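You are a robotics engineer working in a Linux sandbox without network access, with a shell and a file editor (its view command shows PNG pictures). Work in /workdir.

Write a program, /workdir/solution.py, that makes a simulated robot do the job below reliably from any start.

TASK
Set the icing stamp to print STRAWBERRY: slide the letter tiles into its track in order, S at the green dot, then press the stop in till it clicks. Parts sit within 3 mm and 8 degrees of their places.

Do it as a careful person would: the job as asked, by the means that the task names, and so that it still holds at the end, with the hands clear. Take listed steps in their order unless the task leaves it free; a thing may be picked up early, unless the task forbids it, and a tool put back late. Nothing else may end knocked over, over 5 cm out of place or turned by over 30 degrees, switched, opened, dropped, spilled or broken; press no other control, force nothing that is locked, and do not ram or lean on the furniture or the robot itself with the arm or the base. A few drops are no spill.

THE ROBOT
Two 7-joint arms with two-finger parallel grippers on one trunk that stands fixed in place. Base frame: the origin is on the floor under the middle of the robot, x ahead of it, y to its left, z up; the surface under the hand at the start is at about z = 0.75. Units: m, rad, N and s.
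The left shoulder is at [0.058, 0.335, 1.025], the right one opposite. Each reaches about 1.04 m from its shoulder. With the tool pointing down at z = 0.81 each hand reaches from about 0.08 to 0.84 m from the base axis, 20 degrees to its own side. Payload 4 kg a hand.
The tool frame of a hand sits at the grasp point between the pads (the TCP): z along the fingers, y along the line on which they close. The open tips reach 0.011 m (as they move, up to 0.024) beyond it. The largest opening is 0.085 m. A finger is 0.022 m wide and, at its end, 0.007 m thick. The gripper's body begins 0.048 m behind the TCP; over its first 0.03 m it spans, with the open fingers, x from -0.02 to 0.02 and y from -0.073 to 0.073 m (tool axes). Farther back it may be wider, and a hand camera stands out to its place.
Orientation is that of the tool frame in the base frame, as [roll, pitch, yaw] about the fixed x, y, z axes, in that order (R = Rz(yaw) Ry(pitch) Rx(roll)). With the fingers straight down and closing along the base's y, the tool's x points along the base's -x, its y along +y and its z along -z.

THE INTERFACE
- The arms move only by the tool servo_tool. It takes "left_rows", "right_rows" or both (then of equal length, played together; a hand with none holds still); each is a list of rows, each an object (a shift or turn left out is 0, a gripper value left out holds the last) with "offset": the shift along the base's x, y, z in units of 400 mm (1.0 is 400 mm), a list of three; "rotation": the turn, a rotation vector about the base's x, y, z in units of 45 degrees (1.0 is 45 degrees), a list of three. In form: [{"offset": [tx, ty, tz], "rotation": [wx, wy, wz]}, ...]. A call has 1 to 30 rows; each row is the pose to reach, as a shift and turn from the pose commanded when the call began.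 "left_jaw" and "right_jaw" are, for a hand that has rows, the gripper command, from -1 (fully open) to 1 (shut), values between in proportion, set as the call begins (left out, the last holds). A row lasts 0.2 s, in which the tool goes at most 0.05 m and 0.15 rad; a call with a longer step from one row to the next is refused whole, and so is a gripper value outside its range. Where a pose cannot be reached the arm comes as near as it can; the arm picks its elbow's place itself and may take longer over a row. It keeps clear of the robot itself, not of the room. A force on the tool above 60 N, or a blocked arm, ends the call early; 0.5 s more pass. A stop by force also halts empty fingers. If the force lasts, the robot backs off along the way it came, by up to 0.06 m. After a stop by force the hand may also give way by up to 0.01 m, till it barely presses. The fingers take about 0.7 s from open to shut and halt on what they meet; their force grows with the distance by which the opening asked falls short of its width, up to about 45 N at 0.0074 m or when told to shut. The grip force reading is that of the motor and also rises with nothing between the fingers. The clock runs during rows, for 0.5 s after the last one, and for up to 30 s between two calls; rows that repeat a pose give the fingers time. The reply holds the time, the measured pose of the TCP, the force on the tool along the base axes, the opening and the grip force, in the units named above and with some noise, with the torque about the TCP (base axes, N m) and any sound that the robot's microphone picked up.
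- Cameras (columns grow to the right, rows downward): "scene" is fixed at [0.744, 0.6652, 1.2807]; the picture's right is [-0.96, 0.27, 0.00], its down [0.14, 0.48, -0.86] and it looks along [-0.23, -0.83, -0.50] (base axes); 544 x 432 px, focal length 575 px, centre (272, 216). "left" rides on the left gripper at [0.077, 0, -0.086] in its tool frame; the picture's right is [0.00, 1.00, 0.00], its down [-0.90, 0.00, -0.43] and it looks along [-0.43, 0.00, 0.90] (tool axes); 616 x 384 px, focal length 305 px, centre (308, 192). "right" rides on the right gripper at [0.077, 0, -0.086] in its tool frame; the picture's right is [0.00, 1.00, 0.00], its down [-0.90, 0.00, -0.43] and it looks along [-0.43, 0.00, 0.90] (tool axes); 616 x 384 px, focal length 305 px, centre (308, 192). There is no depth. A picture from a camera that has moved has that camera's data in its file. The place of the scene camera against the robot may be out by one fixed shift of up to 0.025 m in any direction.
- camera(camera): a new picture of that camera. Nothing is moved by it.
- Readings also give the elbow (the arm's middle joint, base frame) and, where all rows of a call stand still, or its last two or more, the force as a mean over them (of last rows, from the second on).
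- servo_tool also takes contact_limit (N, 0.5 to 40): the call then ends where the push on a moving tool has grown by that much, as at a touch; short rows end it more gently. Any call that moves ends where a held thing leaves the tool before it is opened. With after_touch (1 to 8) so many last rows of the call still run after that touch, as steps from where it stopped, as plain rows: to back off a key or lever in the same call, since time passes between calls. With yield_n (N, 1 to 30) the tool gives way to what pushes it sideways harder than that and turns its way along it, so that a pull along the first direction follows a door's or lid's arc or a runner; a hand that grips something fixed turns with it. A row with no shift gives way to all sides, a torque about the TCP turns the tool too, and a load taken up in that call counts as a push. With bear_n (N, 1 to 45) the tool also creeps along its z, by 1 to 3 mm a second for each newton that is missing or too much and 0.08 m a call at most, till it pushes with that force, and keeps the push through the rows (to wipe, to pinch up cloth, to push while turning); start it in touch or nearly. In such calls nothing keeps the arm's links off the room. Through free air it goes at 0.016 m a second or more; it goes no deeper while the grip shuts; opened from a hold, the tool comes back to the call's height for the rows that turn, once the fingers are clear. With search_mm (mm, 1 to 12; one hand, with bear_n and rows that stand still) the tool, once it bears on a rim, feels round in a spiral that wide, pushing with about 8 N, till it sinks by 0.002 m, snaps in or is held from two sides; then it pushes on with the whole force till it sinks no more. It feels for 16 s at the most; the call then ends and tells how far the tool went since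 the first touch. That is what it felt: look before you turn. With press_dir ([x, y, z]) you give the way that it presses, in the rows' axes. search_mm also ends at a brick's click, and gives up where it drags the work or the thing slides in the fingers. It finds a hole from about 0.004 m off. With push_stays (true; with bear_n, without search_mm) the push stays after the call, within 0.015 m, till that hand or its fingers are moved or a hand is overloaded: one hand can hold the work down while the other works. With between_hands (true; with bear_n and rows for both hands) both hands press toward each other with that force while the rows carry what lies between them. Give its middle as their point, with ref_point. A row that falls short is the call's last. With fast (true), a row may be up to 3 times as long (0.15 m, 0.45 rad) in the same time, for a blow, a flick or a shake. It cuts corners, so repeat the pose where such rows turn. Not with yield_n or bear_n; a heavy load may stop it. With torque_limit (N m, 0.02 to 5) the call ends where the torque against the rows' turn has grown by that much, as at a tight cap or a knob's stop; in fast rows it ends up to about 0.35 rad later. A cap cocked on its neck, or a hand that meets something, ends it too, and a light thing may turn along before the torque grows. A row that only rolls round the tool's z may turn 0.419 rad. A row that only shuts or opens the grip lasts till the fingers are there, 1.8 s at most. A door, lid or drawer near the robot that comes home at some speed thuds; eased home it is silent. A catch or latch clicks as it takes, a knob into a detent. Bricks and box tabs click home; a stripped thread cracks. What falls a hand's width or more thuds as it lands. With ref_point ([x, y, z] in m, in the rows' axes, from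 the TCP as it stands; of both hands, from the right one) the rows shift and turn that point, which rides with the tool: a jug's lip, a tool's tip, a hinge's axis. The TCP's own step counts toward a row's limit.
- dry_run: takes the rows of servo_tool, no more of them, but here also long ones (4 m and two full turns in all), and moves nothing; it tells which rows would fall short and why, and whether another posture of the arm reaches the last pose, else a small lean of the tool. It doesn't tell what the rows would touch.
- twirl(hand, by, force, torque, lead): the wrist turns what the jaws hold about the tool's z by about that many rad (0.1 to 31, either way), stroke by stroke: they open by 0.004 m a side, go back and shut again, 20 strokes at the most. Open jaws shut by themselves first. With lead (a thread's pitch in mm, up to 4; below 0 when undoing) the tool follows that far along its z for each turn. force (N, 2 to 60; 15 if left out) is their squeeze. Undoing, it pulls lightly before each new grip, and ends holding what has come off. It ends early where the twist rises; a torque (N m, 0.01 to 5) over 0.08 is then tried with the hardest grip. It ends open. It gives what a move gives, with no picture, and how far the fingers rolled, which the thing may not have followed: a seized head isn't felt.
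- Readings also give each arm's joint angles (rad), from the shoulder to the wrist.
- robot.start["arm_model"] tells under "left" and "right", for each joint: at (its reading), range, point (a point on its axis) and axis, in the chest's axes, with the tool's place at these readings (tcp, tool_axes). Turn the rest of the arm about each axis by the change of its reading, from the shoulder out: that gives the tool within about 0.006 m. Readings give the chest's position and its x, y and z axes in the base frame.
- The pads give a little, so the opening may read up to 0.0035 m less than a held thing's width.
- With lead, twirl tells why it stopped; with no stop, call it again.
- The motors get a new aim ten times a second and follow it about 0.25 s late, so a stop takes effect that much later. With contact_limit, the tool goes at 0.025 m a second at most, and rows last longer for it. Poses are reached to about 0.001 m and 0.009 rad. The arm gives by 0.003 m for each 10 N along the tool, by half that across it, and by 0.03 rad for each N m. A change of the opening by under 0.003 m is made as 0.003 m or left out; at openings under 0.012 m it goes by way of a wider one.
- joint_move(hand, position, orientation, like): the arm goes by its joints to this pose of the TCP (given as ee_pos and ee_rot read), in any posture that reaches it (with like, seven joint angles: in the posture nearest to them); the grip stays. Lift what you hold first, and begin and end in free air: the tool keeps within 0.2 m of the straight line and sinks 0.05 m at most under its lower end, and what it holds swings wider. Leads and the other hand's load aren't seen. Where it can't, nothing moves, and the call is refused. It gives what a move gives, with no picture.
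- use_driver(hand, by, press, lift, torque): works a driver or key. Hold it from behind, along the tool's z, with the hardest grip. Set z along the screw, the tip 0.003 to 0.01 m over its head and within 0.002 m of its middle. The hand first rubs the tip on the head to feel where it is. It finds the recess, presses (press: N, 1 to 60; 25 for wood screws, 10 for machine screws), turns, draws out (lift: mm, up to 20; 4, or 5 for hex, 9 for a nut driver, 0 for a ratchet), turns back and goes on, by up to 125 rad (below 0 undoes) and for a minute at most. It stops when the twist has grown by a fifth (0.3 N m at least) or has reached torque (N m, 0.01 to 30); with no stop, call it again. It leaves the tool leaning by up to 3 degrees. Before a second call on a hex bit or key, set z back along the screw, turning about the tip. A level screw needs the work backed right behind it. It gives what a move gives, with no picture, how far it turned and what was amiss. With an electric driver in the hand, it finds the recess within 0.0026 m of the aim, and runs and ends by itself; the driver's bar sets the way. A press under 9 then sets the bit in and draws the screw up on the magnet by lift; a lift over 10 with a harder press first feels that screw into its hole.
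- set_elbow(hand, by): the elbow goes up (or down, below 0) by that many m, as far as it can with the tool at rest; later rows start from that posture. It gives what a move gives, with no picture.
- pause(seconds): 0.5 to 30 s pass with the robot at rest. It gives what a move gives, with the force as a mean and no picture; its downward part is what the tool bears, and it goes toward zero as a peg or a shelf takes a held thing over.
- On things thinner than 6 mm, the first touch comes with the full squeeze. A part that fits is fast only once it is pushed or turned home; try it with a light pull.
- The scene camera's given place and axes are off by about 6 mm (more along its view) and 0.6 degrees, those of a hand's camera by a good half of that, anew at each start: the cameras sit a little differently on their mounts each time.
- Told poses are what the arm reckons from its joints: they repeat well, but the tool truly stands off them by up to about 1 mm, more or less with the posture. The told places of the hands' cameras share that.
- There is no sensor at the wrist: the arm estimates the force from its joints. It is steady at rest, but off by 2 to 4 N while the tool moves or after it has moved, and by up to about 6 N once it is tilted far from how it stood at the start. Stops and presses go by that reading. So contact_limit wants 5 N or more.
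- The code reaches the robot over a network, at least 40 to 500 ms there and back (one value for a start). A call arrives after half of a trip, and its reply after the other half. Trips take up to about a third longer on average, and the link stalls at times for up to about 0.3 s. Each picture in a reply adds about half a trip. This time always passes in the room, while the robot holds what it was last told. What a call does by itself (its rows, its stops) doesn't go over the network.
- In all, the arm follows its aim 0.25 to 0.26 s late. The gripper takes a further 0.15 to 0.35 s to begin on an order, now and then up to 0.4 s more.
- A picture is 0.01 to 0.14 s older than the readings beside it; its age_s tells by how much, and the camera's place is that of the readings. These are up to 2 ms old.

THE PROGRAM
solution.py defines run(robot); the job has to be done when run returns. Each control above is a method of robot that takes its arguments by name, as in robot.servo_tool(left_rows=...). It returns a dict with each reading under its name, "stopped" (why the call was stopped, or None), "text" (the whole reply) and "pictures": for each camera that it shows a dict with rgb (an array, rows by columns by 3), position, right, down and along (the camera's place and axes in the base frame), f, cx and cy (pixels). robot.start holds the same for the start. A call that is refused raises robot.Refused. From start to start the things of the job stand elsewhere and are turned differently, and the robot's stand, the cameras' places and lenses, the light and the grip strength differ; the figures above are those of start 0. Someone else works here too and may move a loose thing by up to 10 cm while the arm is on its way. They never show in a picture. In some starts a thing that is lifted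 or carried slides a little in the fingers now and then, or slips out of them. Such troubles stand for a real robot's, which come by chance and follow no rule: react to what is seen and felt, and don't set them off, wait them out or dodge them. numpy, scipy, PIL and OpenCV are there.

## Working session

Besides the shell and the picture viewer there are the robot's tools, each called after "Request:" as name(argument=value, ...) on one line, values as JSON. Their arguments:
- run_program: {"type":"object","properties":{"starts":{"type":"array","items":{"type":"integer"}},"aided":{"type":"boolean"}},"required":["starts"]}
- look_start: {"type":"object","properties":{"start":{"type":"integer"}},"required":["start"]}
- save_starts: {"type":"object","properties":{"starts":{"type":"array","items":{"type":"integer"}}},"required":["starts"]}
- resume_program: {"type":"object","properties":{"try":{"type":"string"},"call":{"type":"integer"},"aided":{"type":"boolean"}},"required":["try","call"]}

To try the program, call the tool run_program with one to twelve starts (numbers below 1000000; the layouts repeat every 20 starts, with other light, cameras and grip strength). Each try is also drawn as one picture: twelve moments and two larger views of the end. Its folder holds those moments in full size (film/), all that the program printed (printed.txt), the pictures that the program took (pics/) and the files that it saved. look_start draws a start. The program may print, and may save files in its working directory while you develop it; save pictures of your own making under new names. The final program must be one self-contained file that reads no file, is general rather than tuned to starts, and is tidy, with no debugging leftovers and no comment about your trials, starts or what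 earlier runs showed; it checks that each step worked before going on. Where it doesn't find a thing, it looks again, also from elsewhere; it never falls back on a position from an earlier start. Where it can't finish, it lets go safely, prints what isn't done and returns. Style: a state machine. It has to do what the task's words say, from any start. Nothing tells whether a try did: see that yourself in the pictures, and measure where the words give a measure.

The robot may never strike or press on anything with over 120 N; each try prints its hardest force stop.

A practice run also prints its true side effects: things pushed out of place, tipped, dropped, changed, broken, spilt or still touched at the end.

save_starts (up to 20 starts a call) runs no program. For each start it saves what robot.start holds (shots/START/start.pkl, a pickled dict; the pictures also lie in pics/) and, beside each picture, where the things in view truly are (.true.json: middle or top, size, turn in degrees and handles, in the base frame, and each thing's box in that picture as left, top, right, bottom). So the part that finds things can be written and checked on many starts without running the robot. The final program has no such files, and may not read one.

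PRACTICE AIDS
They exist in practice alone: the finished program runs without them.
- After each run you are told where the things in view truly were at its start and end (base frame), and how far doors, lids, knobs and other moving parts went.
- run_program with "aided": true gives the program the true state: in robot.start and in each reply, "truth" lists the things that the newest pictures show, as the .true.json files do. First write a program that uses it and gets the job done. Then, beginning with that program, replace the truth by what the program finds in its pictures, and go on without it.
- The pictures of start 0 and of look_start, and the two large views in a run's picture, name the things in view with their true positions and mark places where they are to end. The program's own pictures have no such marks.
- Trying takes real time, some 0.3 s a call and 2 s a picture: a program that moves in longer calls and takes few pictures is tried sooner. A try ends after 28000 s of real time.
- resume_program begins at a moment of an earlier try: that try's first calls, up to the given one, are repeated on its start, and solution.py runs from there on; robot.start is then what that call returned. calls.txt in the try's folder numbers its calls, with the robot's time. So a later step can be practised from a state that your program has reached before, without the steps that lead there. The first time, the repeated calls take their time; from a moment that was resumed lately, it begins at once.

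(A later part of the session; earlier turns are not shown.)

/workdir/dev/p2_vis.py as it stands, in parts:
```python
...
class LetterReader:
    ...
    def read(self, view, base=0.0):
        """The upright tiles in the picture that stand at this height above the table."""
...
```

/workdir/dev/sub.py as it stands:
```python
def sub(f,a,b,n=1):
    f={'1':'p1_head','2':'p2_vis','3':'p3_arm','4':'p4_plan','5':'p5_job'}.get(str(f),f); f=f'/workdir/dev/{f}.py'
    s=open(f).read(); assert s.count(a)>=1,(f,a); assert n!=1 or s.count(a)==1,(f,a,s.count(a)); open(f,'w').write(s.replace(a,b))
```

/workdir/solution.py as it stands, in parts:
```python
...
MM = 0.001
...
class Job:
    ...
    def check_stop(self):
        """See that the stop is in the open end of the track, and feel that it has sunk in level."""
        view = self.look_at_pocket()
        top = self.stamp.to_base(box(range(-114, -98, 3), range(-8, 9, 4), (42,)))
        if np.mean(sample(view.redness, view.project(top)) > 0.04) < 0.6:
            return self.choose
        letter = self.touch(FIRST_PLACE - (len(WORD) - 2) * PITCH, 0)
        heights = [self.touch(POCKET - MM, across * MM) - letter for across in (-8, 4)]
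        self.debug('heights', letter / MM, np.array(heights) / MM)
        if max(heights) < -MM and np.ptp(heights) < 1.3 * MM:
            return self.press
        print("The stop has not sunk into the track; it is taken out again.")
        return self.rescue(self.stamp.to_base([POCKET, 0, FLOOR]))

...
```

```bash
cd /workdir; python3 - <<'E'
exec(open('/workdir/dev/sub.py').read())
sub(5,"if max(heights) < -MM and","if max(heights) < 0 and")
sub(5,'"""See that the stop is in the open end of the track, and feel that it has sunk in level."""','"""See that the stop is in the open end of the track, and feel that it sits level and below the letters."""')
E
dev/mk.sh final; cat dev/mk.sh; awk 'length>120' solution.py | wc -l; grep -n "debug\|truth\|open(\|pickle" solution.py; python3 -m pyflakes solution.py 2>&1 | head; python3 -c "import ast;ast.parse(open('/workdir/solution.py').read())"; cat dev/p2_vis.py
```

```text
1527 solution.py
#!/bin/bash
# mk.sh [extra files]: debug build;  mk.sh final: final build
cd /workdir
if [ "$1" = final ]; then cat dev/p[1-5]_*.py | python3 -c "
import sys,re
s=sys.stdin.read(); s=re.sub(r'\n    def debug\(self, \*a\):\n        pass\n','',s); s=re.sub(r'\n *self\.debug\(.*','',s); sys.stdout.write(s)" > solution.py
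else cat dev/p[1-5]_*.py dev/dbg.py "$@" > solution.py; fi
python3 -c "import ast;ast.parse(open('solution.py').read())"; wc -l solution.py
0
python3.13: No module named pyflakes

# ---------------------------------------------------------------- pictures

HALO = 0.8  # pixels by which blur makes things look larger


class View:
    """A picture of a hand camera that looks straight down."""

    def __init__(self, picture, opening, mount):
        self.rgb = picture["rgb"].astype(np.float32)
        self.focal, self.centre = picture["f"], np.array([picture["cx"], picture["cy"]])
        self.told_place = np.array(picture["position"])
        self.told_axes = Rotation.from_matrix(np.array([picture[k] for k in ("right", "down", "along")]).T)
        self.set_mount(mount)
        rows, columns = np.indices(self.rgb.shape[:2])
        across, down = (columns - self.centre[0]) / self.focal, (rows - self.centre[1]) / self.focal
        self.past_fingers = down < 0.06 + 0.6 * np.maximum(abs(across) - 0.085 - 4.1 * opening, 0)
        self.ink = self.rgb[..., 0] - self.rgb[..., 1]
        smooth = cv2.GaussianBlur(self.rgb, (0, 0), 0.7)
        red, green, blue = smooth.transpose(2, 0, 1)
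        self.redness = (red - 2 * green + blue) / (red + green + blue + 40)
        self.greenness = (green - np.maximum(red, blue)) / (green + 20)
        self.solid = self._not_table(smooth, across, down)
        red, _ = ndimage.label(opened(self.redness > 0.1, 9))
        self.red = (red > 0) & (np.bincount(red.ravel()) > 200 * (MM / self.pixel_size(20 * MM)) ** 2)[red]
        self.gaps = gap_to_outline(self.solid)

    def _not_table(self, smooth, across, down):
        """Where the picture differs from the smoothly shaded colour of the table."""
        logs = np.log(smooth + 12)
        tones = np.dstack([logs.mean(2), logs[..., 0] - logs[..., 2], logs[..., 1] - logs[..., ::2].mean(2)])
        terms = np.dstack([np.ones_like(across), across, down, across ** 2, down ** 2, across * down])
        samples, sample_terms = (a[::6, ::6][self.past_fingers[::6, ::6]] for a in (tones, terms))
        tolerance = np.array([0.2, 0.08, 0.05])
        trials = samples[::25]
        alike = (abs(samples[None] - trials[:, None]) < tolerance).all(2)
        table = alike[np.argmax(alike.sum(1) * np.exp(-3 * trials[:, 1]))]
        for _ in range(4):
            fit = np.linalg.solve(sample_terms[table].T @ sample_terms[table] + np.diag([0, 1, 1, 1, 1, 1]),
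                                  sample_terms[table].T @ samples[table])
            table = (abs(samples - sample_terms @ fit) < 0.7 * tolerance).all(1)
        light, warmth, green = (tones - terms @ fit).transpose(2, 0, 1)
        self.light = light
        solid = (abs(light) > 0.45) | (warmth + 0.15 * abs(light) > 0.17) | (abs(green) > 0.15)
        solid = opened(solid, 3)
        gaps, _ = ndimage.label(~solid)
        return solid | (np.bincount(gaps.ravel()) < 400)[gaps]

    def set_mount(self, mount):
        """Correct the camera's told pose by a shift and a turn in its own axes."""
        self.place = self.told_place + self.told_axes.apply(mount[:3])
        self.axes = (self.told_axes * Rotation.from_rotvec(mount[3:])).as_matrix()

    def project(self, points):
        seen = (np.asarray(points) - self.place) @ self.axes
        return self.centre + self.focal * seen[..., :2] / seen[..., 2:]

    def on_level(self, pixel, height):
        """The point at this height above the table that the pixel shows."""
        ray = self.axes @ np.append((np.asarray(pixel) - self.centre) / self.focal, 1)
        return self.place + ray * (TABLE + height - self.place[2]) / ray[2]

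    def relevelled(self, point, height):
        """The point at this height above the table that is seen in the same direction."""
        return self.on_level(self.project(point), height)

    def pixel_size(self, height):
        return (self.place[2] - TABLE - height) / self.focal

    def shows(self, points):
        return sample(self.past_fingers, self.project(points), outside=0) > 0.99

    def covered_by(self, things, margin=3):
        """The pixels that these things hide, with a margin."""
        mask = np.zeros(self.solid.shape, np.uint8)
        for thing in things:
            for corners in thing.solids:
                cv2.fillConvexPoly(mask, cv2.convexHull(np.int32(self.project(thing.to_base(corners)).round())), 1)
        return cv2.dilate(mask, np.ones((2 * margin + 1,) * 2)) > 0

    def blobs(self, mask, height, least_area, most_area):
        """The middles of the mask's patches whose area, in square mm, is within these bounds."""
        _, _, stats, middles = cv2.connectedComponentsWithStats(mask.astype(np.uint8))
        areas = stats[1:, cv2.CC_STAT_AREA] * (self.pixel_size(height) / MM) ** 2
        return [self.on_level(m, height) for m in middles[1:][(areas > least_area) & (areas < most_area)]]


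def sample(image, pixels, outside=0.0):
    """The image's values at these pixels, interpolated."""
    pixels = np.asarray(pixels)
    where = pixels.reshape(-1, 2).T[::-1]
    return ndimage.map_coordinates(image, where, np.float32, order=1, cval=outside).reshape(pixels.shape[:-1])


def opened(mask, size):
    """The mask without what is thinner than so many pixels."""
    return cv2.morphologyEx(np.uint8(mask), cv2.MORPH_OPEN, np.ones((size, size))) > 0


def closed(mask, size):
    """The mask without the gaps that are narrower than so many pixels."""
    return ~opened(~mask, size)


def gap_to_outline(mask):
    """Each pixel's distance from the mask's outline, negative inside."""
    inside, outside = (cv2.distanceTransform(np.uint8(m), cv2.DIST_L2, 0).clip(0, 99) for m in (mask, ~mask))
    return cv2.GaussianBlur(np.where(mask, 0.5 - inside, outside - 0.5), (0, 0), 0.7)


def normalised(patches):
    patches = patches - patches.mean(-1, keepdims=True)
    return patches / (np.linalg.norm(patches, axis=-1, keepdims=True) + 1e-9)


class LetterReader:
    """Finds the letters on top of upright tiles by matching drawn ones."""
    STEP = 0.1 * MM
    TURNS = np.radians(np.arange(0, 360, 6))

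    def __init__(self):
        grid = np.array([(x, y, 0) for x in np.arange(-9, 9.1, 0.5) for y in np.arange(-9, 9.1, 0.5)]) * MM
        self.face = grid[(abs(grid[:, 0]) < 8.6 * MM) & (abs(grid[:, 1]) < 8.1 * MM)]
        self.disc = grid[np.linalg.norm(grid, axis=1) < 9.1 * MM]
        self.models, self.middles, turned = {}, {}, []
        for name, strokes in STROKES.items():
            drawing = np.zeros((301, 301), np.float32)
            for stroke in strokes:
                cv2.polylines(drawing, [np.int32(np.round(self._pixels(np.multiply(stroke, [-MM, MM]))))],
                              False, 1.0, 19)
            drawing = cv2.GaussianBlur(drawing, (0, 0), 6)
            self.middles[name] = np.append((np.array(ndimage.center_of_mass(drawing))[::-1] - 150) * self.STEP, 0)
            slope_y, slope_x = np.gradient(drawing, self.STEP)
            ink, dx, dy = (sample(a, self._pixels(self.face)) for a in (drawing, slope_x, slope_y))
            model = np.stack([ink, dx, dy, dy * self.face[:, 0] - dx * self.face[:, 1], np.ones_like(ink)], 1)
            self.models[name] = normalised(ink), np.linalg.pinv(model)
            turned.append([sample(drawing, self._pixels(self.disc @ yawed(turn) + self.middles[name]))
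                           for turn in self.TURNS])
        self.turned = normalised(np.array(turned))

    def _pixels(self, points):
        return points[..., :2] / self.STEP + 150

    def refine(self, view, tile):
        """The tile moved to where its letter fits the picture best, with the likeness as its score."""
        ink, solver = self.models[tile.name]
        for _ in range(10):
            patch = sample(view.ink, view.project(tile.to_base(self.face + UP * LETTER_HEIGHT)))
            gain, *steps, _ = solver @ patch
            steps = np.clip(-np.array(steps) / max(gain, 1e-3), [-MM, -MM, -0.1], [MM, MM, 0.1])
            tile = tile.moved(*steps)
        tile.score = float(normalised(patch) @ ink)
        return tile

    def read(self, view, base=0.0):
        """The upright tiles in the picture that stand at this height above the table."""
        height = base + LETTER_HEIGHT
        red = np.clip(view.redness - 0.02, 0, None) * (view.solid & ~ndimage.binary_dilation(view.red, iterations=2))
        spread = 4 * MM / view.pixel_size(height)
        blurred = cv2.GaussianBlur(red, (0, 0), spread)
        peaks = (blurred == ndimage.maximum_filter(blurred, int(2 * spread))) & (blurred > 0.002) & view.past_fingers
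        tiles = []
        for pixel in np.argwhere(peaks)[np.argsort(-blurred[peaks])][:60, ::-1]:
            middle = view.on_level(pixel, height)
            for _ in range(3):
                middle = middle + np.average(self.disc, 0, sample(red, view.project(self.disc + middle)) + 1e-6)
            if view.shows(self.disc[::7] + middle).all() and all(distance(middle, t.place) > 12 * MM for t in tiles):
                best = best_of(self._guesses(view, middle, base))
                if best and best.score > 0.8:
                    tiles.append(best)
        return tiles

    def _guesses(self, view, middle, base):
        likeness = self.turned @ normalised(sample(view.ink, view.project(self.disc + middle)))
        likeness *= likeness == ndimage.maximum_filter1d(likeness, 11, mode="wrap")
        for index, turn in zip(*np.unravel_index(np.argsort(-likeness, None)[:8], likeness.shape)):
            if likeness[index, turn] > 0.4:
                name, yaw = list(STROKES)[index], self.TURNS[turn]
                yield self.refine(view, Thing(name, over(middle - yawed(yaw) @ self.middles[name], base), yaw))


def outline(view, thing):
    """Points of the thing, in its own frame, on its outline in the picture, and the outline's normals."""
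    solids = thing.solids
    pixels = [view.project(thing.to_base(corners)) for corners in solids]
    hulls = [cv2.convexHull(p.astype(np.float32), returnPoints=False)[:, 0] for p in pixels]
    sides = [np.roll(p[hull], -1, 0) - p[hull] for p, hull in zip(pixels, hulls)]
    outward = [side[:, ::-1] * [1, -1] / (np.linalg.norm(side, axis=1, keepdims=True) + 1e-9) for side in sides]
    points, normals = [], []
    for index, (corners, hull) in enumerate(zip(solids, hulls)):
        ends = np.append(0, np.cumsum(np.linalg.norm(sides[index], axis=1)))
        along = np.arange(0.5, ends[-1], 2.0)
        edge = np.searchsorted(ends, along) - 1
        share = ((along - ends[edge]) / np.diff(ends)[edge])[:, None]
        on_edge = corners[hull[edge]] * (1 - share) + corners[np.roll(hull, -1)[edge]] * share
        beside = view.project(thing.to_base(on_edge)) + 0.2 * outward[index][edge]
        bare = np.ones(len(edge), bool)
        for other in set(range(len(solids))) - {index}:
            bare &= ((beside[:, None] - pixels[other][hulls[other]]) * outward[other]).sum(2).max(1) > 0
        points.append(on_edge[bare])
        normals.append(outward[index][edge[bare]])
    return np.vstack(points), np.vstack(normals)


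def fit_outline(views, thing, reaches=(10, 8, 6, 4, 3, 2, 2, 2)):
    """The thing moved to where its outline fits the pictures; its score is the share that fits."""
    nudges = np.diag([MM, MM, 0.01])
    halo = HALO
    for reach in reaches:
        slopes, gaps, facing = [], [], []
        for view in views:
            points, normals = outline(view, thing)
            shown = view.shows(thing.to_base(points))
            points, normals = points[shown], normals[shown]
            pixels = view.project(thing.to_base(points))
            inner, gap, outer = (sample(view.gaps, pixels + (halo + k) * normals, 99) for k in (-1.5, 0, 1.5))
            shifts = [view.project(thing.moved(*nudge).to_base(points)) - pixels for nudge in nudges]
            slopes.append(np.stack([(shift * normals).sum(1) for shift in shifts + [normals]], 1))
            gaps.append(gap)
            facing.append(outer - inner > 1.8)
        slopes, gaps, facing = np.vstack(slopes), np.concatenate(gaps), np.concatenate(facing)
        weighted = slopes.T * facing * np.clip(1 - (gaps / reach) ** 2, 0, 1) ** 2
        step = np.linalg.solve(weighted @ slopes + np.diag([0.5, 0.5, 0.5, 5 * reach ** 2]), -weighted @ gaps)
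        thing, halo = thing.moved(*nudges @ step[:3]), np.clip(halo + step[3], -0.3, 2)
    thing.score = float(np.sum(facing & (abs(gaps) < 1.5)) / max(len(gaps), 30))
    return thing


def best_of(things):
    return max(things, key=lambda thing: thing.score, default=None)


def fit_stamp(view, guess):
    """The stamp near the guess. Its long sides fit at any shift along it, so several are tried."""
    return best_of(fit_outline([view], guess.moved(shift * MM, 0, 0)) for shift in (0, -8, 8, -16, 16))


def find_stamp(view):
    """The stamp, if the picture shows its green dot and half of its length."""
    inner = np.array([(x, y, 25) for x in range(-115, 120, 10) for y in (-14, 14)]) * MM
    outer = inner * [1, 2.4, 0.5]
    found = []
    for dot in view.blobs((view.greenness > 0.15) & view.past_fingers, DOT[2], 15, 200):
        guesses = [Thing("stamp", dot - yawed(yaw) @ DOT, yaw) for yaw in np.radians(np.arange(0, 360, 2))]
        spots = np.array([guess.to_base(np.stack([inner, outer])) for guess in guesses])
        filled = ((2 * sample(view.solid, view.project(spots)) - 1) * view.shows(spots)).sum(2)
        found.append(fit_stamp(view, guesses[np.argmax(filled[:, 0] - filled[:, 1])]))
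    return best_of(stamp for stamp in found if stamp.score > 0.6 and view.shows(stamp.to_base(inner)).mean() > 0.5)


def find_stops(view):
    """The red blocks in the picture that have the shape of the stop, standing on the table."""
    stops = []
    for middle in view.blobs(view.red, 15 * MM, 250, 1700):
        if view.shows(middle + box((-15, 15), (-15, 15), (0,))).all():
            stops.append(best_of(fit_outline([view], Thing("stop", over(middle, 0), yaw, lie=lie))
                                 for lie in ("upright", "on its side") for yaw in np.radians(range(0, 180, 30))))
    return [stop for stop in stops if stop.score > 0.6 and stop.lie == "upright"]


def side_mark(view, tile, side):
    """How much redder than its margins the middle of the tile's side at -y (-1) or +y (1) is."""
    patch = np.array([(x, 9 * side, z) for x in np.arange(-3, 3.1, 0.5) for z in np.arange(12, 20.1, 0.5)]) * MM
    flanks = np.vstack([patch * [0.3, 1, 1] + [x * MM, 0, 0] for x in (-6.5, 6.5)])
    middle, margins = (sample(view.redness, view.project(tile.to_base(p))).mean() for p in (patch, flanks))
    return middle - margins


def front_edge_shift(view, place, heading):
    """How far ahead of this place a held part's foot is, going by its front edge against the table."""
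    edge = place + np.array([(13, y, 1) for y in range(-6, 7)]) * MM @ yawed(heading).T
    gap = np.median(sample(view.gaps, view.project(edge)))
    return -(gap + HALO) * view.pixel_size(place[2] - TABLE)


def find_strays(view, known):
    """Where the picture shows something of a part's size that is none of the known things."""
    rest = view.solid & ~view.covered_by(known) & view.past_fingers & ((view.light > -0.4) | view.red)
    return view.blobs(opened(rest, 5), 12 * MM, 150, 1700)


def find_changes(view, before, known):
    """Where an unknown thing of a part's size has come since an earlier picture from about the same place."""
    square = over(view.place, 12 * MM) + box((-50, 50), (-50, 50), (0,))
    warp = cv2.getPerspectiveTransform(np.float32(before.project(square)), np.float32(view.project(square)))
    warped = cv2.warpPerspective(before.rgb, warp, view.solid.shape[::-1], borderMode=cv2.BORDER_REPLICATE)
    old, new = (np.log(cv2.GaussianBlur(rgb, (0, 0), 0.8) + 12) for rgb in (warped, view.rgb))
    new -= np.median((new - old)[view.past_fingers], 0)
    near = np.ones((5, 5))
    changed = np.maximum(new - cv2.dilate(old, near), cv2.erode(old, near) - new).max(2) > 0.06
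    old_edges, new_edges = (cv2.morphologyEx(logs, cv2.MORPH_GRADIENT, np.ones((3, 3))).max(2) for logs in (old, new))
    outlined = closed(new_edges > 0.08 + 1.5 * cv2.dilate(old_edges, near), 23)  # shadows have no sharp edges
    come = closed(changed & view.solid & ~view.covered_by(known), 11) & outlined & view.past_fingers
    return view.blobs(opened(come, 9), 12 * MM, 200, 1700)


def fit_fallen(views, place):
    """The part that lies at this place, from pictures taken from several sides."""
    middle = views[0].project(place + box((-4, 4), (-4, 4), (0,)))
    name = "stop" if sample(views[0].red, middle).mean() > 0.5 else "tile"
    guesses = [fit_outline(views, Thing(name, over(place, 0), yaw, lie=lie), reaches=(12, 8, 5, 3))
               for kind, lie in SHAPES if kind == name for yaw in np.radians(range(0, 360, 30))]
    return best_of(fit_outline(views, guess) for guess in sorted(guesses, key=lambda g: -g.score)[:6])


def fit_mount(sightings):
    """The shift and turn of a camera on its mount that bring (view, tile) sightings to agree, or None."""
    groups = []
    for view, tile in sightings:
        group = next((g for g in groups if g[0][0].name == tile.name
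                      and distance(g[0][0].place, tile.place) < 18 * MM), None)
        if group is None:
            groups.append(group := [])
        group.append((tile, view, view.project(over(tile.place, LETTER_HEIGHT))))
    groups = [group for group in groups if len(group) > 1]
    if sum(len(group) - 1 for group in groups) < 6:
        return None

    def misfit(mount):
        for view in {view for view, _ in sightings}:
            view.set_mount(mount)
        places = [np.array([view.on_level(pixel, LETTER_HEIGHT)[:2] for _, view, pixel in group]) for group in groups]
        spread = np.concatenate([(p - p.mean(0)).ravel() for p in places])
        return np.concatenate([spread / (0.3 * MM), mount[:3] / (6 * MM), mount[3:] / 0.01])

    return least_squares(misfit, np.zeros(6), loss="soft_l1", x_scale=MM).x


class TableMap:
    """Which spots of the table were bare when they were last seen, in cells of a millimetre."""
    CORNER, CELLS = np.array([0.15, -0.7]), (950, 1400)

    def __init__(self):
        self.bare = np.zeros(self.CELLS, bool)

    def update(self, view, without=()):
        """Take in a picture, as it would be without the given things."""
        seen = np.uint8(view.past_fingers) * np.where(view.solid & ~view.covered_by(without), 1, 2).astype(np.uint8)
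        square = over(view.place, 0) + box((-50, 50), (-50, 50), (0,))
        warp = cv2.getPerspectiveTransform(np.float32(view.project(square)), np.float32(self._cells(square)))
        cells = cv2.warpPerspective(seen, warp, self.CELLS[::-1], flags=cv2.INTER_NEAREST)
        self.bare = np.where(cells > 0, cells == 2, self.bare)

    def _cells(self, points):
        return ((points[..., :2] - self.CORNER) / MM)[..., ::-1]

    def taken(self, points):
        columns, rows = np.int32(self._cells(points).round()).T
        return ~self.bare[rows.clip(0, self.CELLS[0] - 1), columns.clip(0, self.CELLS[1] - 1)]

    def spots(self, radius):
        """Places on a coarse grid with this much bare table all round."""
        room = cv2.distanceTransform(np.uint8(self.bare), cv2.DIST_L2, 5) * MM
        return [over(self.CORNER + cell * 25 * MM, 0) for cell in np.argwhere(room[::25, ::25] > radius)]
```

Request:
run_program(starts=[100,101,102,103,104,105,106,107,108,109], aided=false)

```text
start 100: the program ran to its end; ended at 464 s after 336 calls; force stops 0; side effects: none; picture: runs/033_start100/film.png
truly, at the start (base frame, m): icing stamp middle [0.727, 0.084, 0.767], turned -98.0 degrees; letter s tile middle [0.655, 0.073, 0.762], turned -91.0 degrees; letter t tile middle [0.537, 0.12, 0.762], turned -79.0 degrees; letter r tile middle [0.581, -0.08, 0.762], turned 15.0 degrees; letter a tile middle [0.633, 0.179, 0.762], turned -84.0 degrees; letter w tile middle [0.554, 0.021, 0.762], turned -45.0 degrees; letter b tile middle [0.546, 0.167, 0.762], turned 118.0 degrees; letter e tile middle [0.635, -0.012, 0.762], turned -54.0 degrees; letter r tile middle [0.565, 0.073, 0.762], turned -96.0 degrees; letter r tile middle [0.653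, 0.131, 0.762], turned 32.0 degrees; letter y tile middle [0.651, -0.09, 0.762], turned -85.0 degrees; end stop middle [0.585, -0.141, 0.76], turned 63.0 degrees; icing spatula middle [0.859, -0.095, 0.764], turned 2.0 degrees; icing scraper middle [0.657, 0.3, 0.756], turned -82.0 degrees; front carrier clip middle [0.861, 0.21, 0.82], turned to 166.0 degrees (shut 0.0, open 168.0)
truly, at the end (base frame, m): icing stamp middle [0.726, 0.084, 0.767], turned -98.0 degrees; letter s tile middle [0.712, -0.013, 0.782], turned -95.0 degrees; letter t tile middle [0.715, 0.006, 0.782], turned -95.0 degrees; letter r tile middle [0.734, 0.145, 0.782], turned -95.0 degrees; letter a tile middle [0.721, 0.046, 0.782], turned -95.0 degrees; letter w tile middle [0.724, 0.066, 0.782], turned -95.0 degrees; letter b tile middle [0.726, 0.085, 0.782], turned -95.0 degrees; letter e tile middle [0.729, 0.105, 0.782], turned -95.0 degrees; letter r tile middle [0.718, 0.026, 0.782], turned -95.0 degrees; letter r tile middle [0.732, 0.125, 0.782], turned -95.0 degrees; letter y tile middle [0.737, 0.164, 0.782], turned -95.0 degrees; end stop middle [0.741, 0.189, 0.781], turned 82.0 degrees; strawberry middle [0.66, 0.602, 0.77], turned -80.0 degrees; strawberry middle [0.691, 0.557, 0.767], turned 172.0 degrees; side plate middle [0.7, 0.6, 0.76], turned -90.0 degrees; icing scraper middle [0.657, 0.3, 0.756], turned -82.0 degrees
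truly, parts that move: front carrier clip turns from 0 (shut) to 168 (open) degrees: 166 at the start, 166 to 166 on the way, 166 at the end
Done: the track reads STRAWBERRY from the green dot, and the stop has clicked.

start 101: the program ran to its end; ended at 498 s after 334 calls; force stops 0; side effects: none; picture: runs/033_start101/film.png
truly, at the start (base frame, m): icing stamp middle [0.756, -0.079, 0.767], turned -94.0 degrees; letter s tile middle [0.692, -0.087, 0.762], turned -83.0 degrees; letter t tile middle [0.587, -0.049, 0.762], turned -93.0 degrees; letter r tile middle [0.682, -0.169, 0.762], turned -93.0 degrees; letter a tile middle [0.69, 0.024, 0.762], turned -69.0 degrees; letter w tile middle [0.588, -0.115, 0.762], turned -82.0 degrees; letter b tile middle [0.614, 0.021, 0.762], turned 142.0 degrees; letter e tile middle [0.684, -0.131, 0.762], turned -89.0 degrees; letter r tile middle [0.636, -0.109, 0.762], turned -71.0 degrees; letter r tile middle [0.635, -0.069, 0.762], turned -89.0 degrees; letter y tile middle [0.586, -0.176, 0.762], turned 76.0 degrees; end stop middle [0.667, -0.267, 0.76], turned 32.0 degrees; icing scraper middle [0.708, 0.15, 0.756], turned -82.0 degrees
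truly, at the end (base frame, m): icing stamp middle [0.755, -0.079, 0.767], turned -94.0 degrees; letter s tile middle [0.749, -0.177, 0.782], turned -91.0 degrees; letter t tile middle [0.75, -0.157, 0.782], turned -91.0 degrees; letter r tile middle [0.759, -0.018, 0.782], turned -91.0 degrees; letter a tile middle [0.753, -0.117, 0.782], turned -91.0 degrees; letter w tile middle [0.754, -0.097, 0.782], turned -91.0 degrees; letter b tile middle [0.755, -0.077, 0.782], turned -91.0 degrees; letter e tile middle [0.756, -0.058, 0.782], turned -91.0 degrees; letter r tile middle [0.758, -0.038, 0.782], turned -91.0 degrees; letter r tile middle [0.751, -0.137, 0.782], turned -91.0 degrees; letter y tile middle [0.76, 0.002, 0.782], turned -91.0 degrees; end stop middle [0.762, 0.026, 0.781], turned 86.0 degrees
truly, parts that move: front carrier clip turns from 0 (shut) to 168 (open) degrees: 166 at the start, 166 to 166 on the way, 166 at the end
Done: the track reads STRAWBERRY from the green dot, and the stop has clicked.

start 102: the program ran to its end; ended at 671 s after 453 calls; force stops 0; side effects: none; picture: runs/033_start102/film.png
truly, at the start (base frame, m): icing stamp middle [0.664, 0.121, 0.767], turned -88.0 degrees; letter s tile middle [0.572, 0.118, 0.762], turned 110.0 degrees; letter t tile middle [0.607, 0.236, 0.762], turned -96.0 degrees; letter r tile middle [0.53, 0.058, 0.762], turned -179.0 degrees; letter a tile middle [0.545, 0.219, 0.762], turned -16.0 degrees; letter w tile middle [0.484, 0.014, 0.762], turned 45.0 degrees; letter b tile middle [0.523, 0.314, 0.762], turned -120.0 degrees; letter e tile middle [0.596, 0.026, 0.762], turned -72.0 degrees; letter r tile middle [0.502, 0.118, 0.762], turned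 58.0 degrees; letter r tile middle [0.583, 0.177, 0.762], turned -88.0 degrees; letter y tile middle [0.597, -0.078, 0.762], turned -100.0 degrees; end stop middle [0.534, -0.029, 0.76], turned -68.0 degrees; icing scraper middle [0.608, 0.35, 0.756], turned -82.0 degrees; strawberry middle [0.641, 0.607, 0.767], turned 172.0 degrees; icing spatula middle [0.809, -0.045, 0.764], turned 2.0 degrees; front carrier clip middle [0.811, 0.26, 0.82], turned to 166.0 degrees (shut 0.0, open 168.0)
truly, at the end (base frame, m): icing stamp middle [0.662, 0.121, 0.767], turned -88.0 degrees; letter s tile middle [0.667, 0.023, 0.782], turned -85.0 degrees; letter t tile middle [0.666, 0.043, 0.782], turned -85.0 degrees; letter r tile middle [0.665, 0.063, 0.782], turned -85.0 degrees; letter a tile middle [0.664, 0.083, 0.782], turned -85.0 degrees; letter w tile middle [0.663, 0.103, 0.782], turned -85.0 degrees; letter b tile middle [0.662, 0.122, 0.782], turned -85.0 degrees; letter e tile middle [0.662, 0.142, 0.782], turned -85.0 degrees; letter r tile middle [0.66, 0.182, 0.782], turned -85.0 degrees; letter r tile middle [0.661, 0.162, 0.782], turned -85.0 degrees; letter y tile middle [0.659, 0.202, 0.782], turned -85.0 degrees; end stop middle [0.658, 0.227, 0.781], turned 3.0 degrees; icing scraper middle [0.608, 0.35, 0.756], turned -82.0 degrees
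truly, parts that move: front carrier clip turns from 0 (shut) to 168 (open) degrees: 166 at the start, 166 to 166 on the way, 166 at the end; turntable platter turns from 0 (shut) to 360 (open) degrees: 0 at the start, 0 to 0 on the way, 0 at the end
Setback with the W: it has slipped out of the fingers
Setback with the Y: it has slipped out of the fingers
Done: the track reads STRAWBERRY from the green dot, and the stop has clicked.

start 103: the program ran to its end; ended at 610 s after 420 calls; force stops 0; side effects: none; picture: runs/033_start103/film.png
truly, at the start (base frame, m): icing stamp middle [0.739, -0.066, 0.767], turned -84.0 degrees; letter s tile middle [0.664, -0.182, 0.762], turned -64.0 degrees; letter t tile middle [0.622, -0.083, 0.762], turned -67.0 degrees; letter r tile middle [0.605, -0.244, 0.762], turned 24.0 degrees; letter a tile middle [0.657, 0.03, 0.762], turned 136.0 degrees; letter w tile middle [0.566, -0.131, 0.762], turned 139.0 degrees; letter b tile middle [0.557, 0.014, 0.762], turned -102.0 degrees; letter e tile middle [0.623, -0.13, 0.762], turned -71.0 degrees; letter r tile middle [0.534, -0.057, 0.762], turned -174.0 degrees; letter r tile middle [0.642, -0.018, 0.762], turned -105.0 degrees; letter y tile middle [0.562, -0.183, 0.762], turned 146.0 degrees; end stop middle [0.549, -0.263, 0.76], turned 135.0 degrees; icing scraper middle [0.658, 0.15, 0.756], turned -82.0 degrees; icing spatula middle [0.859, -0.245, 0.764], turned 2.0 degrees
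truly, at the end (base frame, m): icing stamp middle [0.738, -0.066, 0.767], turned -84.0 degrees; letter s tile middle [0.749, -0.164, 0.782], turned -81.0 degrees; letter t tile middle [0.747, -0.144, 0.782], turned -81.0 degrees; letter r tile middle [0.733, -0.025, 0.782], turned -81.0 degrees; letter a tile middle [0.742, -0.104, 0.782], turned -81.0 degrees; letter w tile middle [0.74, -0.084, 0.782], turned -81.0 degrees; letter b tile middle [0.738, -0.065, 0.782], turned -81.0 degrees; letter e tile middle [0.736, -0.045, 0.782], turned -81.0 degrees; letter r tile middle [0.731, -0.005, 0.782], turned -81.0 degrees; letter r tile middle [0.745, -0.124, 0.782], turned -81.0 degrees; letter y tile middle [0.729, 0.015, 0.782], turned -81.0 degrees; end stop middle [0.726, 0.039, 0.781], turned 97.0 degrees; side plate middle [0.7, 0.45, 0.76], turned -90.0 degrees
truly, parts that move: front carrier clip turns from 0 (shut) to 168 (open) degrees: 166 at the start, 166 to 166 on the way, 166 at the end
Setback with the R: it has slipped out of the fingers
Done: the track reads STRAWBERRY from the green dot, and the stop has clicked.

start 104: the program ran to its end; ended at 583 s after 344 calls; force stops 0; side effects: none; picture: runs/033_start104/film.png
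truly, at the start (base frame, m): icing stamp middle [0.818, 0.076, 0.767], turned -89.0 degrees; letter s tile middle [0.636, 0.142, 0.762], turned 178.0 degrees; letter t tile middle [0.55, 0.165, 0.762], turned -116.0 degrees; letter r tile middle [0.706, 0.087, 0.762], turned 55.0 degrees; letter a tile middle [0.752, 0.223, 0.762], turned -102.0 degrees; letter w tile middle [0.702, -0.025, 0.762], turned -62.0 degrees; letter b tile middle [0.546, 0.216, 0.762], turned 168.0 degrees; letter e tile middle [0.634, 0.067, 0.762], turned -88.0 degrees; letter r tile middle [0.539, 0.073, 0.762], turned -70.0 degrees; letter r tile middle [0.699, 0.167, 0.762], turned -58.0 degrees; letter y tile middle [0.615, 0.015, 0.762], turned 71.0 degrees; end stop middle [0.575, -0.107, 0.76], turned 39.0 degrees; icing scraper middle [0.658, 0.3, 0.756], turned -82.0 degrees; front carrier clip middle [0.861, 0.21, 0.82], turned to 166.0 degrees (shut 0.0, open 168.0); icing spatula middle [0.859, -0.095, 0.764], turned 2.0 degrees
truly, at the end (base frame, m): icing stamp middle [0.817, 0.077, 0.767], turned -89.0 degrees; letter s tile middle [0.819, -0.021, 0.782], turned -86.0 degrees; letter t tile middle [0.819, -0.001, 0.782], turned -86.0 degrees; letter r tile middle [0.816, 0.138, 0.782], turned -86.0 degrees; letter a tile middle [0.818, 0.039, 0.782], turned -86.0 degrees; letter w tile middle [0.817, 0.058, 0.782], turned -86.0 degrees; letter b tile middle [0.817, 0.078, 0.782], turned -86.0 degrees; letter e tile middle [0.816, 0.098, 0.782], turned -86.0 degrees; letter r tile middle [0.818, 0.019, 0.782], turned -86.0 degrees; letter r tile middle [0.816, 0.118, 0.782], turned -86.0 degrees; letter y tile middle [0.815, 0.158, 0.782], turned -86.0 degrees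; end stop middle [0.815, 0.182, 0.781], turned 91.0 degrees; strawberry middle [0.66, 0.602, 0.77], turned -80.0 degrees; strawberry middle [0.691, 0.557, 0.767], turned 172.0 degrees; side plate middle [0.7, 0.6, 0.76], turned -90.0 degrees; strawberry middle [0.722, 0.633, 0.77], turned -60.0 degrees
truly, parts that move: front carrier clip turns from 0 (shut) to 168 (open) degrees: 166 at the start, 166 to 166 on the way, 166 at the end
Done: the track reads STRAWBERRY from the green dot, and the stop has clicked.

start 105: the program ran to its end; ended at 618 s after 407 calls; force stops 0; side effects: none; picture: runs/033_start105/film.png
truly, at the start (base frame, m): icing stamp middle [0.765, -0.027, 0.767], turned 77.0 degrees; letter s tile middle [0.665, -0.029, 0.762], turned -76.0 degrees; letter t tile middle [0.539, 0.0, 0.762], turned 136.0 degrees; letter r tile middle [0.58, -0.125, 0.762], turned -99.0 degrees; letter a tile middle [0.617, 0.085, 0.762], turned 146.0 degrees; letter w tile middle [0.595, -0.064, 0.762], turned -68.0 degrees; letter b tile middle [0.57, 0.148, 0.762], turned -11.0 degrees; letter e tile middle [0.662, -0.078, 0.762], turned -111.0 degrees; letter r tile middle [0.545, -0.07, 0.762], turned -92.0 degrees; letter r tile middle [0.67, 0.046, 0.762], turned -88.0 degrees; letter y tile middle [0.53, -0.141, 0.762], turned -16.0 degrees; end stop middle [0.541, -0.231, 0.76], turned 28.0 degrees; icing scraper middle [0.658, 0.2, 0.756], turned -82.0 degrees
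truly, at the end (base frame, m): icing stamp middle [0.765, -0.027, 0.767], turned 77.0 degrees; letter s tile middle [0.787, 0.069, 0.782], turned 75.0 degrees; letter t tile middle [0.782, 0.05, 0.782], turned 75.0 degrees; letter r tile middle [0.756, -0.066, 0.782], turned 75.0 degrees; letter a tile middle [0.774, 0.011, 0.782], turned 75.0 degrees; letter w tile middle [0.769, -0.008, 0.782], turned 75.0 degrees; letter b tile middle [0.765, -0.028, 0.782], turned 75.0 degrees; letter e tile middle [0.76, -0.047, 0.782], turned 75.0 degrees; letter r tile middle [0.751, -0.086, 0.782], turned 75.0 degrees; letter r tile middle [0.778, 0.031, 0.782], turned 75.0 degrees; letter y tile middle [0.747, -0.105, 0.782], turned 75.0 degrees; end stop middle [0.741, -0.13, 0.781], turned 77.0 degrees; side plate middle [0.7, 0.5, 0.76], turned -90.0 degrees
truly, parts that move: front carrier clip turns from 0 (shut) to 168 (open) degrees: 166 at the start, 166 to 166 on the way, 166 at the end
Done: the track reads STRAWBERRY from the green dot, and the stop has clicked.

start 106: the program ran to its end; ended at 383 s after 288 calls; force stops 0; side effects: none; picture: runs/033_start106/film.png
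truly, at the start (base frame, m): icing stamp middle [0.783, -0.024, 0.767], turned -58.0 degrees; letter s tile middle [0.648, -0.023, 0.762], turned -84.0 degrees; letter t tile middle [0.59, 0.046, 0.762], turned -38.0 degrees; letter r tile middle [0.648, -0.152, 0.762], turned -100.0 degrees; letter a tile middle [0.63, 0.097, 0.762], turned -78.0 degrees; letter w tile middle [0.543, -0.078, 0.762], turned -125.0 degrees; letter b tile middle [0.534, 0.052, 0.762], turned -14.0 degrees; letter e tile middle [0.653, -0.091, 0.762], turned -94.0 degrees; letter r tile middle [0.579, -0.027, 0.762], turned -83.0 degrees; letter r tile middle [0.659, 0.035, 0.762], turned -80.0 degrees; letter y tile middle [0.57, -0.144, 0.762], turned -114.0 degrees; end stop middle [0.608, -0.228, 0.76], turned 107.0 degrees; icing spatula middle [0.859, -0.195, 0.764], turned 2.0 degrees; icing scraper middle [0.658, 0.2, 0.756], turned -82.0 degrees
truly, at the end (base frame, m): icing stamp middle [0.781, -0.025, 0.767], turned -57.0 degrees; letter s tile middle [0.835, -0.107, 0.782], turned -54.0 degrees; letter t tile middle [0.824, -0.09, 0.782], turned -54.0 degrees; letter r tile middle [0.747, 0.026, 0.782], turned -54.0 degrees; letter a tile middle [0.802, -0.057, 0.782], turned -54.0 degrees; letter w tile middle [0.791, -0.04, 0.782], turned -54.0 degrees; letter b tile middle [0.78, -0.024, 0.782], turned -54.0 degrees; letter e tile middle [0.769, -0.007, 0.782], turned -54.0 degrees; letter r tile middle [0.758, 0.01, 0.782], turned -54.0 degrees; letter r tile middle [0.813, -0.074, 0.782], turned -54.0 degrees; letter y tile middle [0.736, 0.043, 0.782], turned -54.0 degrees; end stop middle [0.723, 0.063, 0.781], turned 123.0 degrees; strawberry middle [0.691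, 0.457, 0.767], turned 172.0 degrees; side plate middle [0.7, 0.5, 0.76], turned -90.0 degrees
truly, parts that move: front carrier clip turns from 0 (shut) to 168 (open) degrees: 166 at the start, 166 to 166 on the way, 166 at the end
Done: the track reads STRAWBERRY from the green dot, and the stop has clicked.

start 107: the program ran to its end; ended at 666 s after 474 calls; force stops 0; side effects: none; picture: runs/033_start107/film.png
truly, at the start (base frame, m): icing stamp middle [0.785, 0.025, 0.767], turned -96.0 degrees; letter s tile middle [0.639, 0.017, 0.762], turned -91.0 degrees; letter t tile middle [0.615, 0.104, 0.762], turned -20.0 degrees; letter r tile middle [0.657, -0.067, 0.762], turned -123.0 degrees; letter a tile middle [0.708, 0.138, 0.762], turned 169.0 degrees; letter w tile middle [0.599, -0.053, 0.762], turned -99.0 degrees; letter b tile middle [0.598, 0.183, 0.762], turned 105.0 degrees; letter e tile middle [0.679, -0.003, 0.762], turned -5.0 degrees; letter r tile middle [0.715, -0.054, 0.762], turned 122.0 degrees; letter r tile middle [0.719, 0.074, 0.762], turned -106.0 degrees; letter y tile middle [0.61, -0.104, 0.762], turned -173.0 degrees; end stop middle [0.676, -0.117, 0.76], turned 34.0 degrees; icing scraper middle [0.708, 0.25, 0.756], turned -82.0 degrees
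truly, at the end (base frame, m): icing stamp middle [0.784, 0.025, 0.767], turned -96.0 degrees; letter s tile middle [0.774, -0.073, 0.782], turned -93.0 degrees; letter t tile middle [0.776, -0.054, 0.782], turned -93.0 degrees; letter r tile middle [0.788, 0.065, 0.782], turned -93.0 degrees; letter a tile middle [0.78, -0.014, 0.782], turned -93.0 degrees; letter w tile middle [0.782, 0.006, 0.782], turned -93.0 degrees; letter b tile middle [0.784, 0.026, 0.782], turned -93.0 degrees; letter e tile middle [0.786, 0.046, 0.782], turned -93.0 degrees; letter r tile middle [0.79, 0.085, 0.782], turned -93.0 degrees; letter r tile middle [0.778, -0.034, 0.782], turned -93.0 degrees; letter y tile middle [0.792, 0.105, 0.782], turned -93.0 degrees; end stop middle [0.795, 0.13, 0.781], turned 84.0 degrees
truly, parts that move: front carrier clip turns from 0 (shut) to 168 (open) degrees: 166 at the start, 166 to 166 on the way, 166 at the end
Setback with the E: it has slipped out of the fingers
Setback with the E: it has slipped out of the fingers
Done: the track reads STRAWBERRY from the green dot, and the stop has clicked.

start 108: the program ran to its end; ended at 506 s after 322 calls; force stops 0; side effects: none; picture: runs/033_start108/film.png
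truly, at the start (base frame, m): icing stamp middle [0.749, -0.029, 0.767], turned -93.0 degrees; letter s tile middle [0.69, 0.069, 0.762], turned -92.0 degrees; letter t tile middle [0.552, 0.045, 0.762], turned 153.0 degrees; letter r tile middle [0.681, -0.087, 0.762], turned -54.0 degrees; letter a tile middle [0.566, 0.096, 0.762], turned 176.0 degrees; letter w tile middle [0.577, -0.085, 0.762], turned -92.0 degrees; letter b tile middle [0.536, 0.152, 0.762], turned -10.0 degrees; letter e tile middle [0.636, -0.15, 0.762], turned 165.0 degrees; letter r tile middle [0.533, -0.066, 0.762], turned -86.0 degrees; letter r tile middle [0.63, 0.047, 0.762], turned -91.0 degrees; letter y tile middle [0.669, 0.006, 0.762], turned -108.0 degrees; end stop middle [0.607, -0.216, 0.76], turned -74.0 degrees; icing scraper middle [0.658, 0.2, 0.756], turned -82.0 degrees
truly, at the end (base frame, m): icing stamp middle [0.748, -0.029, 0.767], turned -93.0 degrees; letter s tile middle [0.744, -0.128, 0.782], turned -91.0 degrees; letter t tile middle [0.745, -0.108, 0.782], turned -90.0 degrees; letter r tile middle [0.751, 0.032, 0.782], turned -90.0 degrees; letter a tile middle [0.747, -0.068, 0.782], turned -90.0 degrees; letter w tile middle [0.747, -0.048, 0.782], turned -90.0 degrees; letter b tile middle [0.748, -0.028, 0.782], turned -90.0 degrees; letter e tile middle [0.749, -0.008, 0.782], turned -90.0 degrees; letter r tile middle [0.75, 0.012, 0.782], turned -90.0 degrees; letter r tile middle [0.746, -0.088, 0.782], turned -90.0 degrees; letter y tile middle [0.752, 0.052, 0.782], turned -90.0 degrees; end stop middle [0.753, 0.076, 0.781], turned -3.0 degrees
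truly, parts that move: front carrier clip turns from 0 (shut) to 168 (open) degrees: 166 at the start, 166 to 166 on the way, 166 at the end
Done: the track reads STRAWBERRY from the green dot, and the stop has clicked.

start 109: the program ran to its end; ended at 542 s after 334 calls; force stops 0; side effects: none; picture: runs/033_start109/film.png
truly, at the start (base frame, m): icing stamp middle [0.732, 0.131, 0.767], turned -104.0 degrees; letter s tile middle [0.641, 0.115, 0.762], turned -83.0 degrees; letter t tile middle [0.532, 0.267, 0.762], turned 153.0 degrees; letter r tile middle [0.598, -0.026, 0.762], turned 133.0 degrees; letter a tile middle [0.592, 0.214, 0.762], turned -90.0 degrees; letter w tile middle [0.535, 0.057, 0.762], turned -87.0 degrees; letter b tile middle [0.639, 0.22, 0.762], turned 158.0 degrees; letter e tile middle [0.57, 0.125, 0.762], turned -88.0 degrees; letter r tile middle [0.611, 0.032, 0.762], turned 87.0 degrees; letter r tile middle [0.599, 0.168, 0.762], turned -71.0 degrees; letter y tile middle [0.648, -0.03, 0.762], turned 90.0 degrees; end stop middle [0.532, -0.056, 0.76], turned -178.0 degrees; icing scraper middle [0.658, 0.35, 0.756], turned -82.0 degrees; icing spatula middle [0.859, -0.045, 0.764], turned 2.0 degrees; strawberry middle [0.691, 0.607, 0.767], turned 172.0 degrees; strawberry middle [0.66, 0.652, 0.77], turned -80.0 degrees
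truly, at the end (base frame, m): icing stamp middle [0.732, 0.131, 0.767], turned -104.0 degrees; letter s tile middle [0.709, 0.035, 0.782], turned -101.0 degrees; letter t tile middle [0.714, 0.054, 0.782], turned -101.0 degrees; letter r tile middle [0.746, 0.19, 0.782], turned -101.0 degrees; letter a tile middle [0.723, 0.093, 0.782], turned -101.0 degrees; letter w tile middle [0.728, 0.112, 0.782], turned -101.0 degrees; letter b tile middle [0.732, 0.132, 0.782], turned -101.0 degrees; letter e tile middle [0.737, 0.151, 0.782], turned -101.0 degrees; letter r tile middle [0.742, 0.171, 0.782], turned -101.0 degrees; letter r tile middle [0.718, 0.074, 0.782], turned -101.0 degrees; letter y tile middle [0.751, 0.209, 0.782], turned -101.0 degrees; end stop middle [0.757, 0.233, 0.781], turned 167.0 degrees; icing scraper middle [0.658, 0.35, 0.756], turned -82.0 degrees
truly, parts that move: front carrier clip turns from 0 (shut) to 168 (open) degrees: 166 at the start, 166 to 166 on the way, 166 at the end
Done: the track reads STRAWBERRY from the green dot, and the stop has clicked.
```

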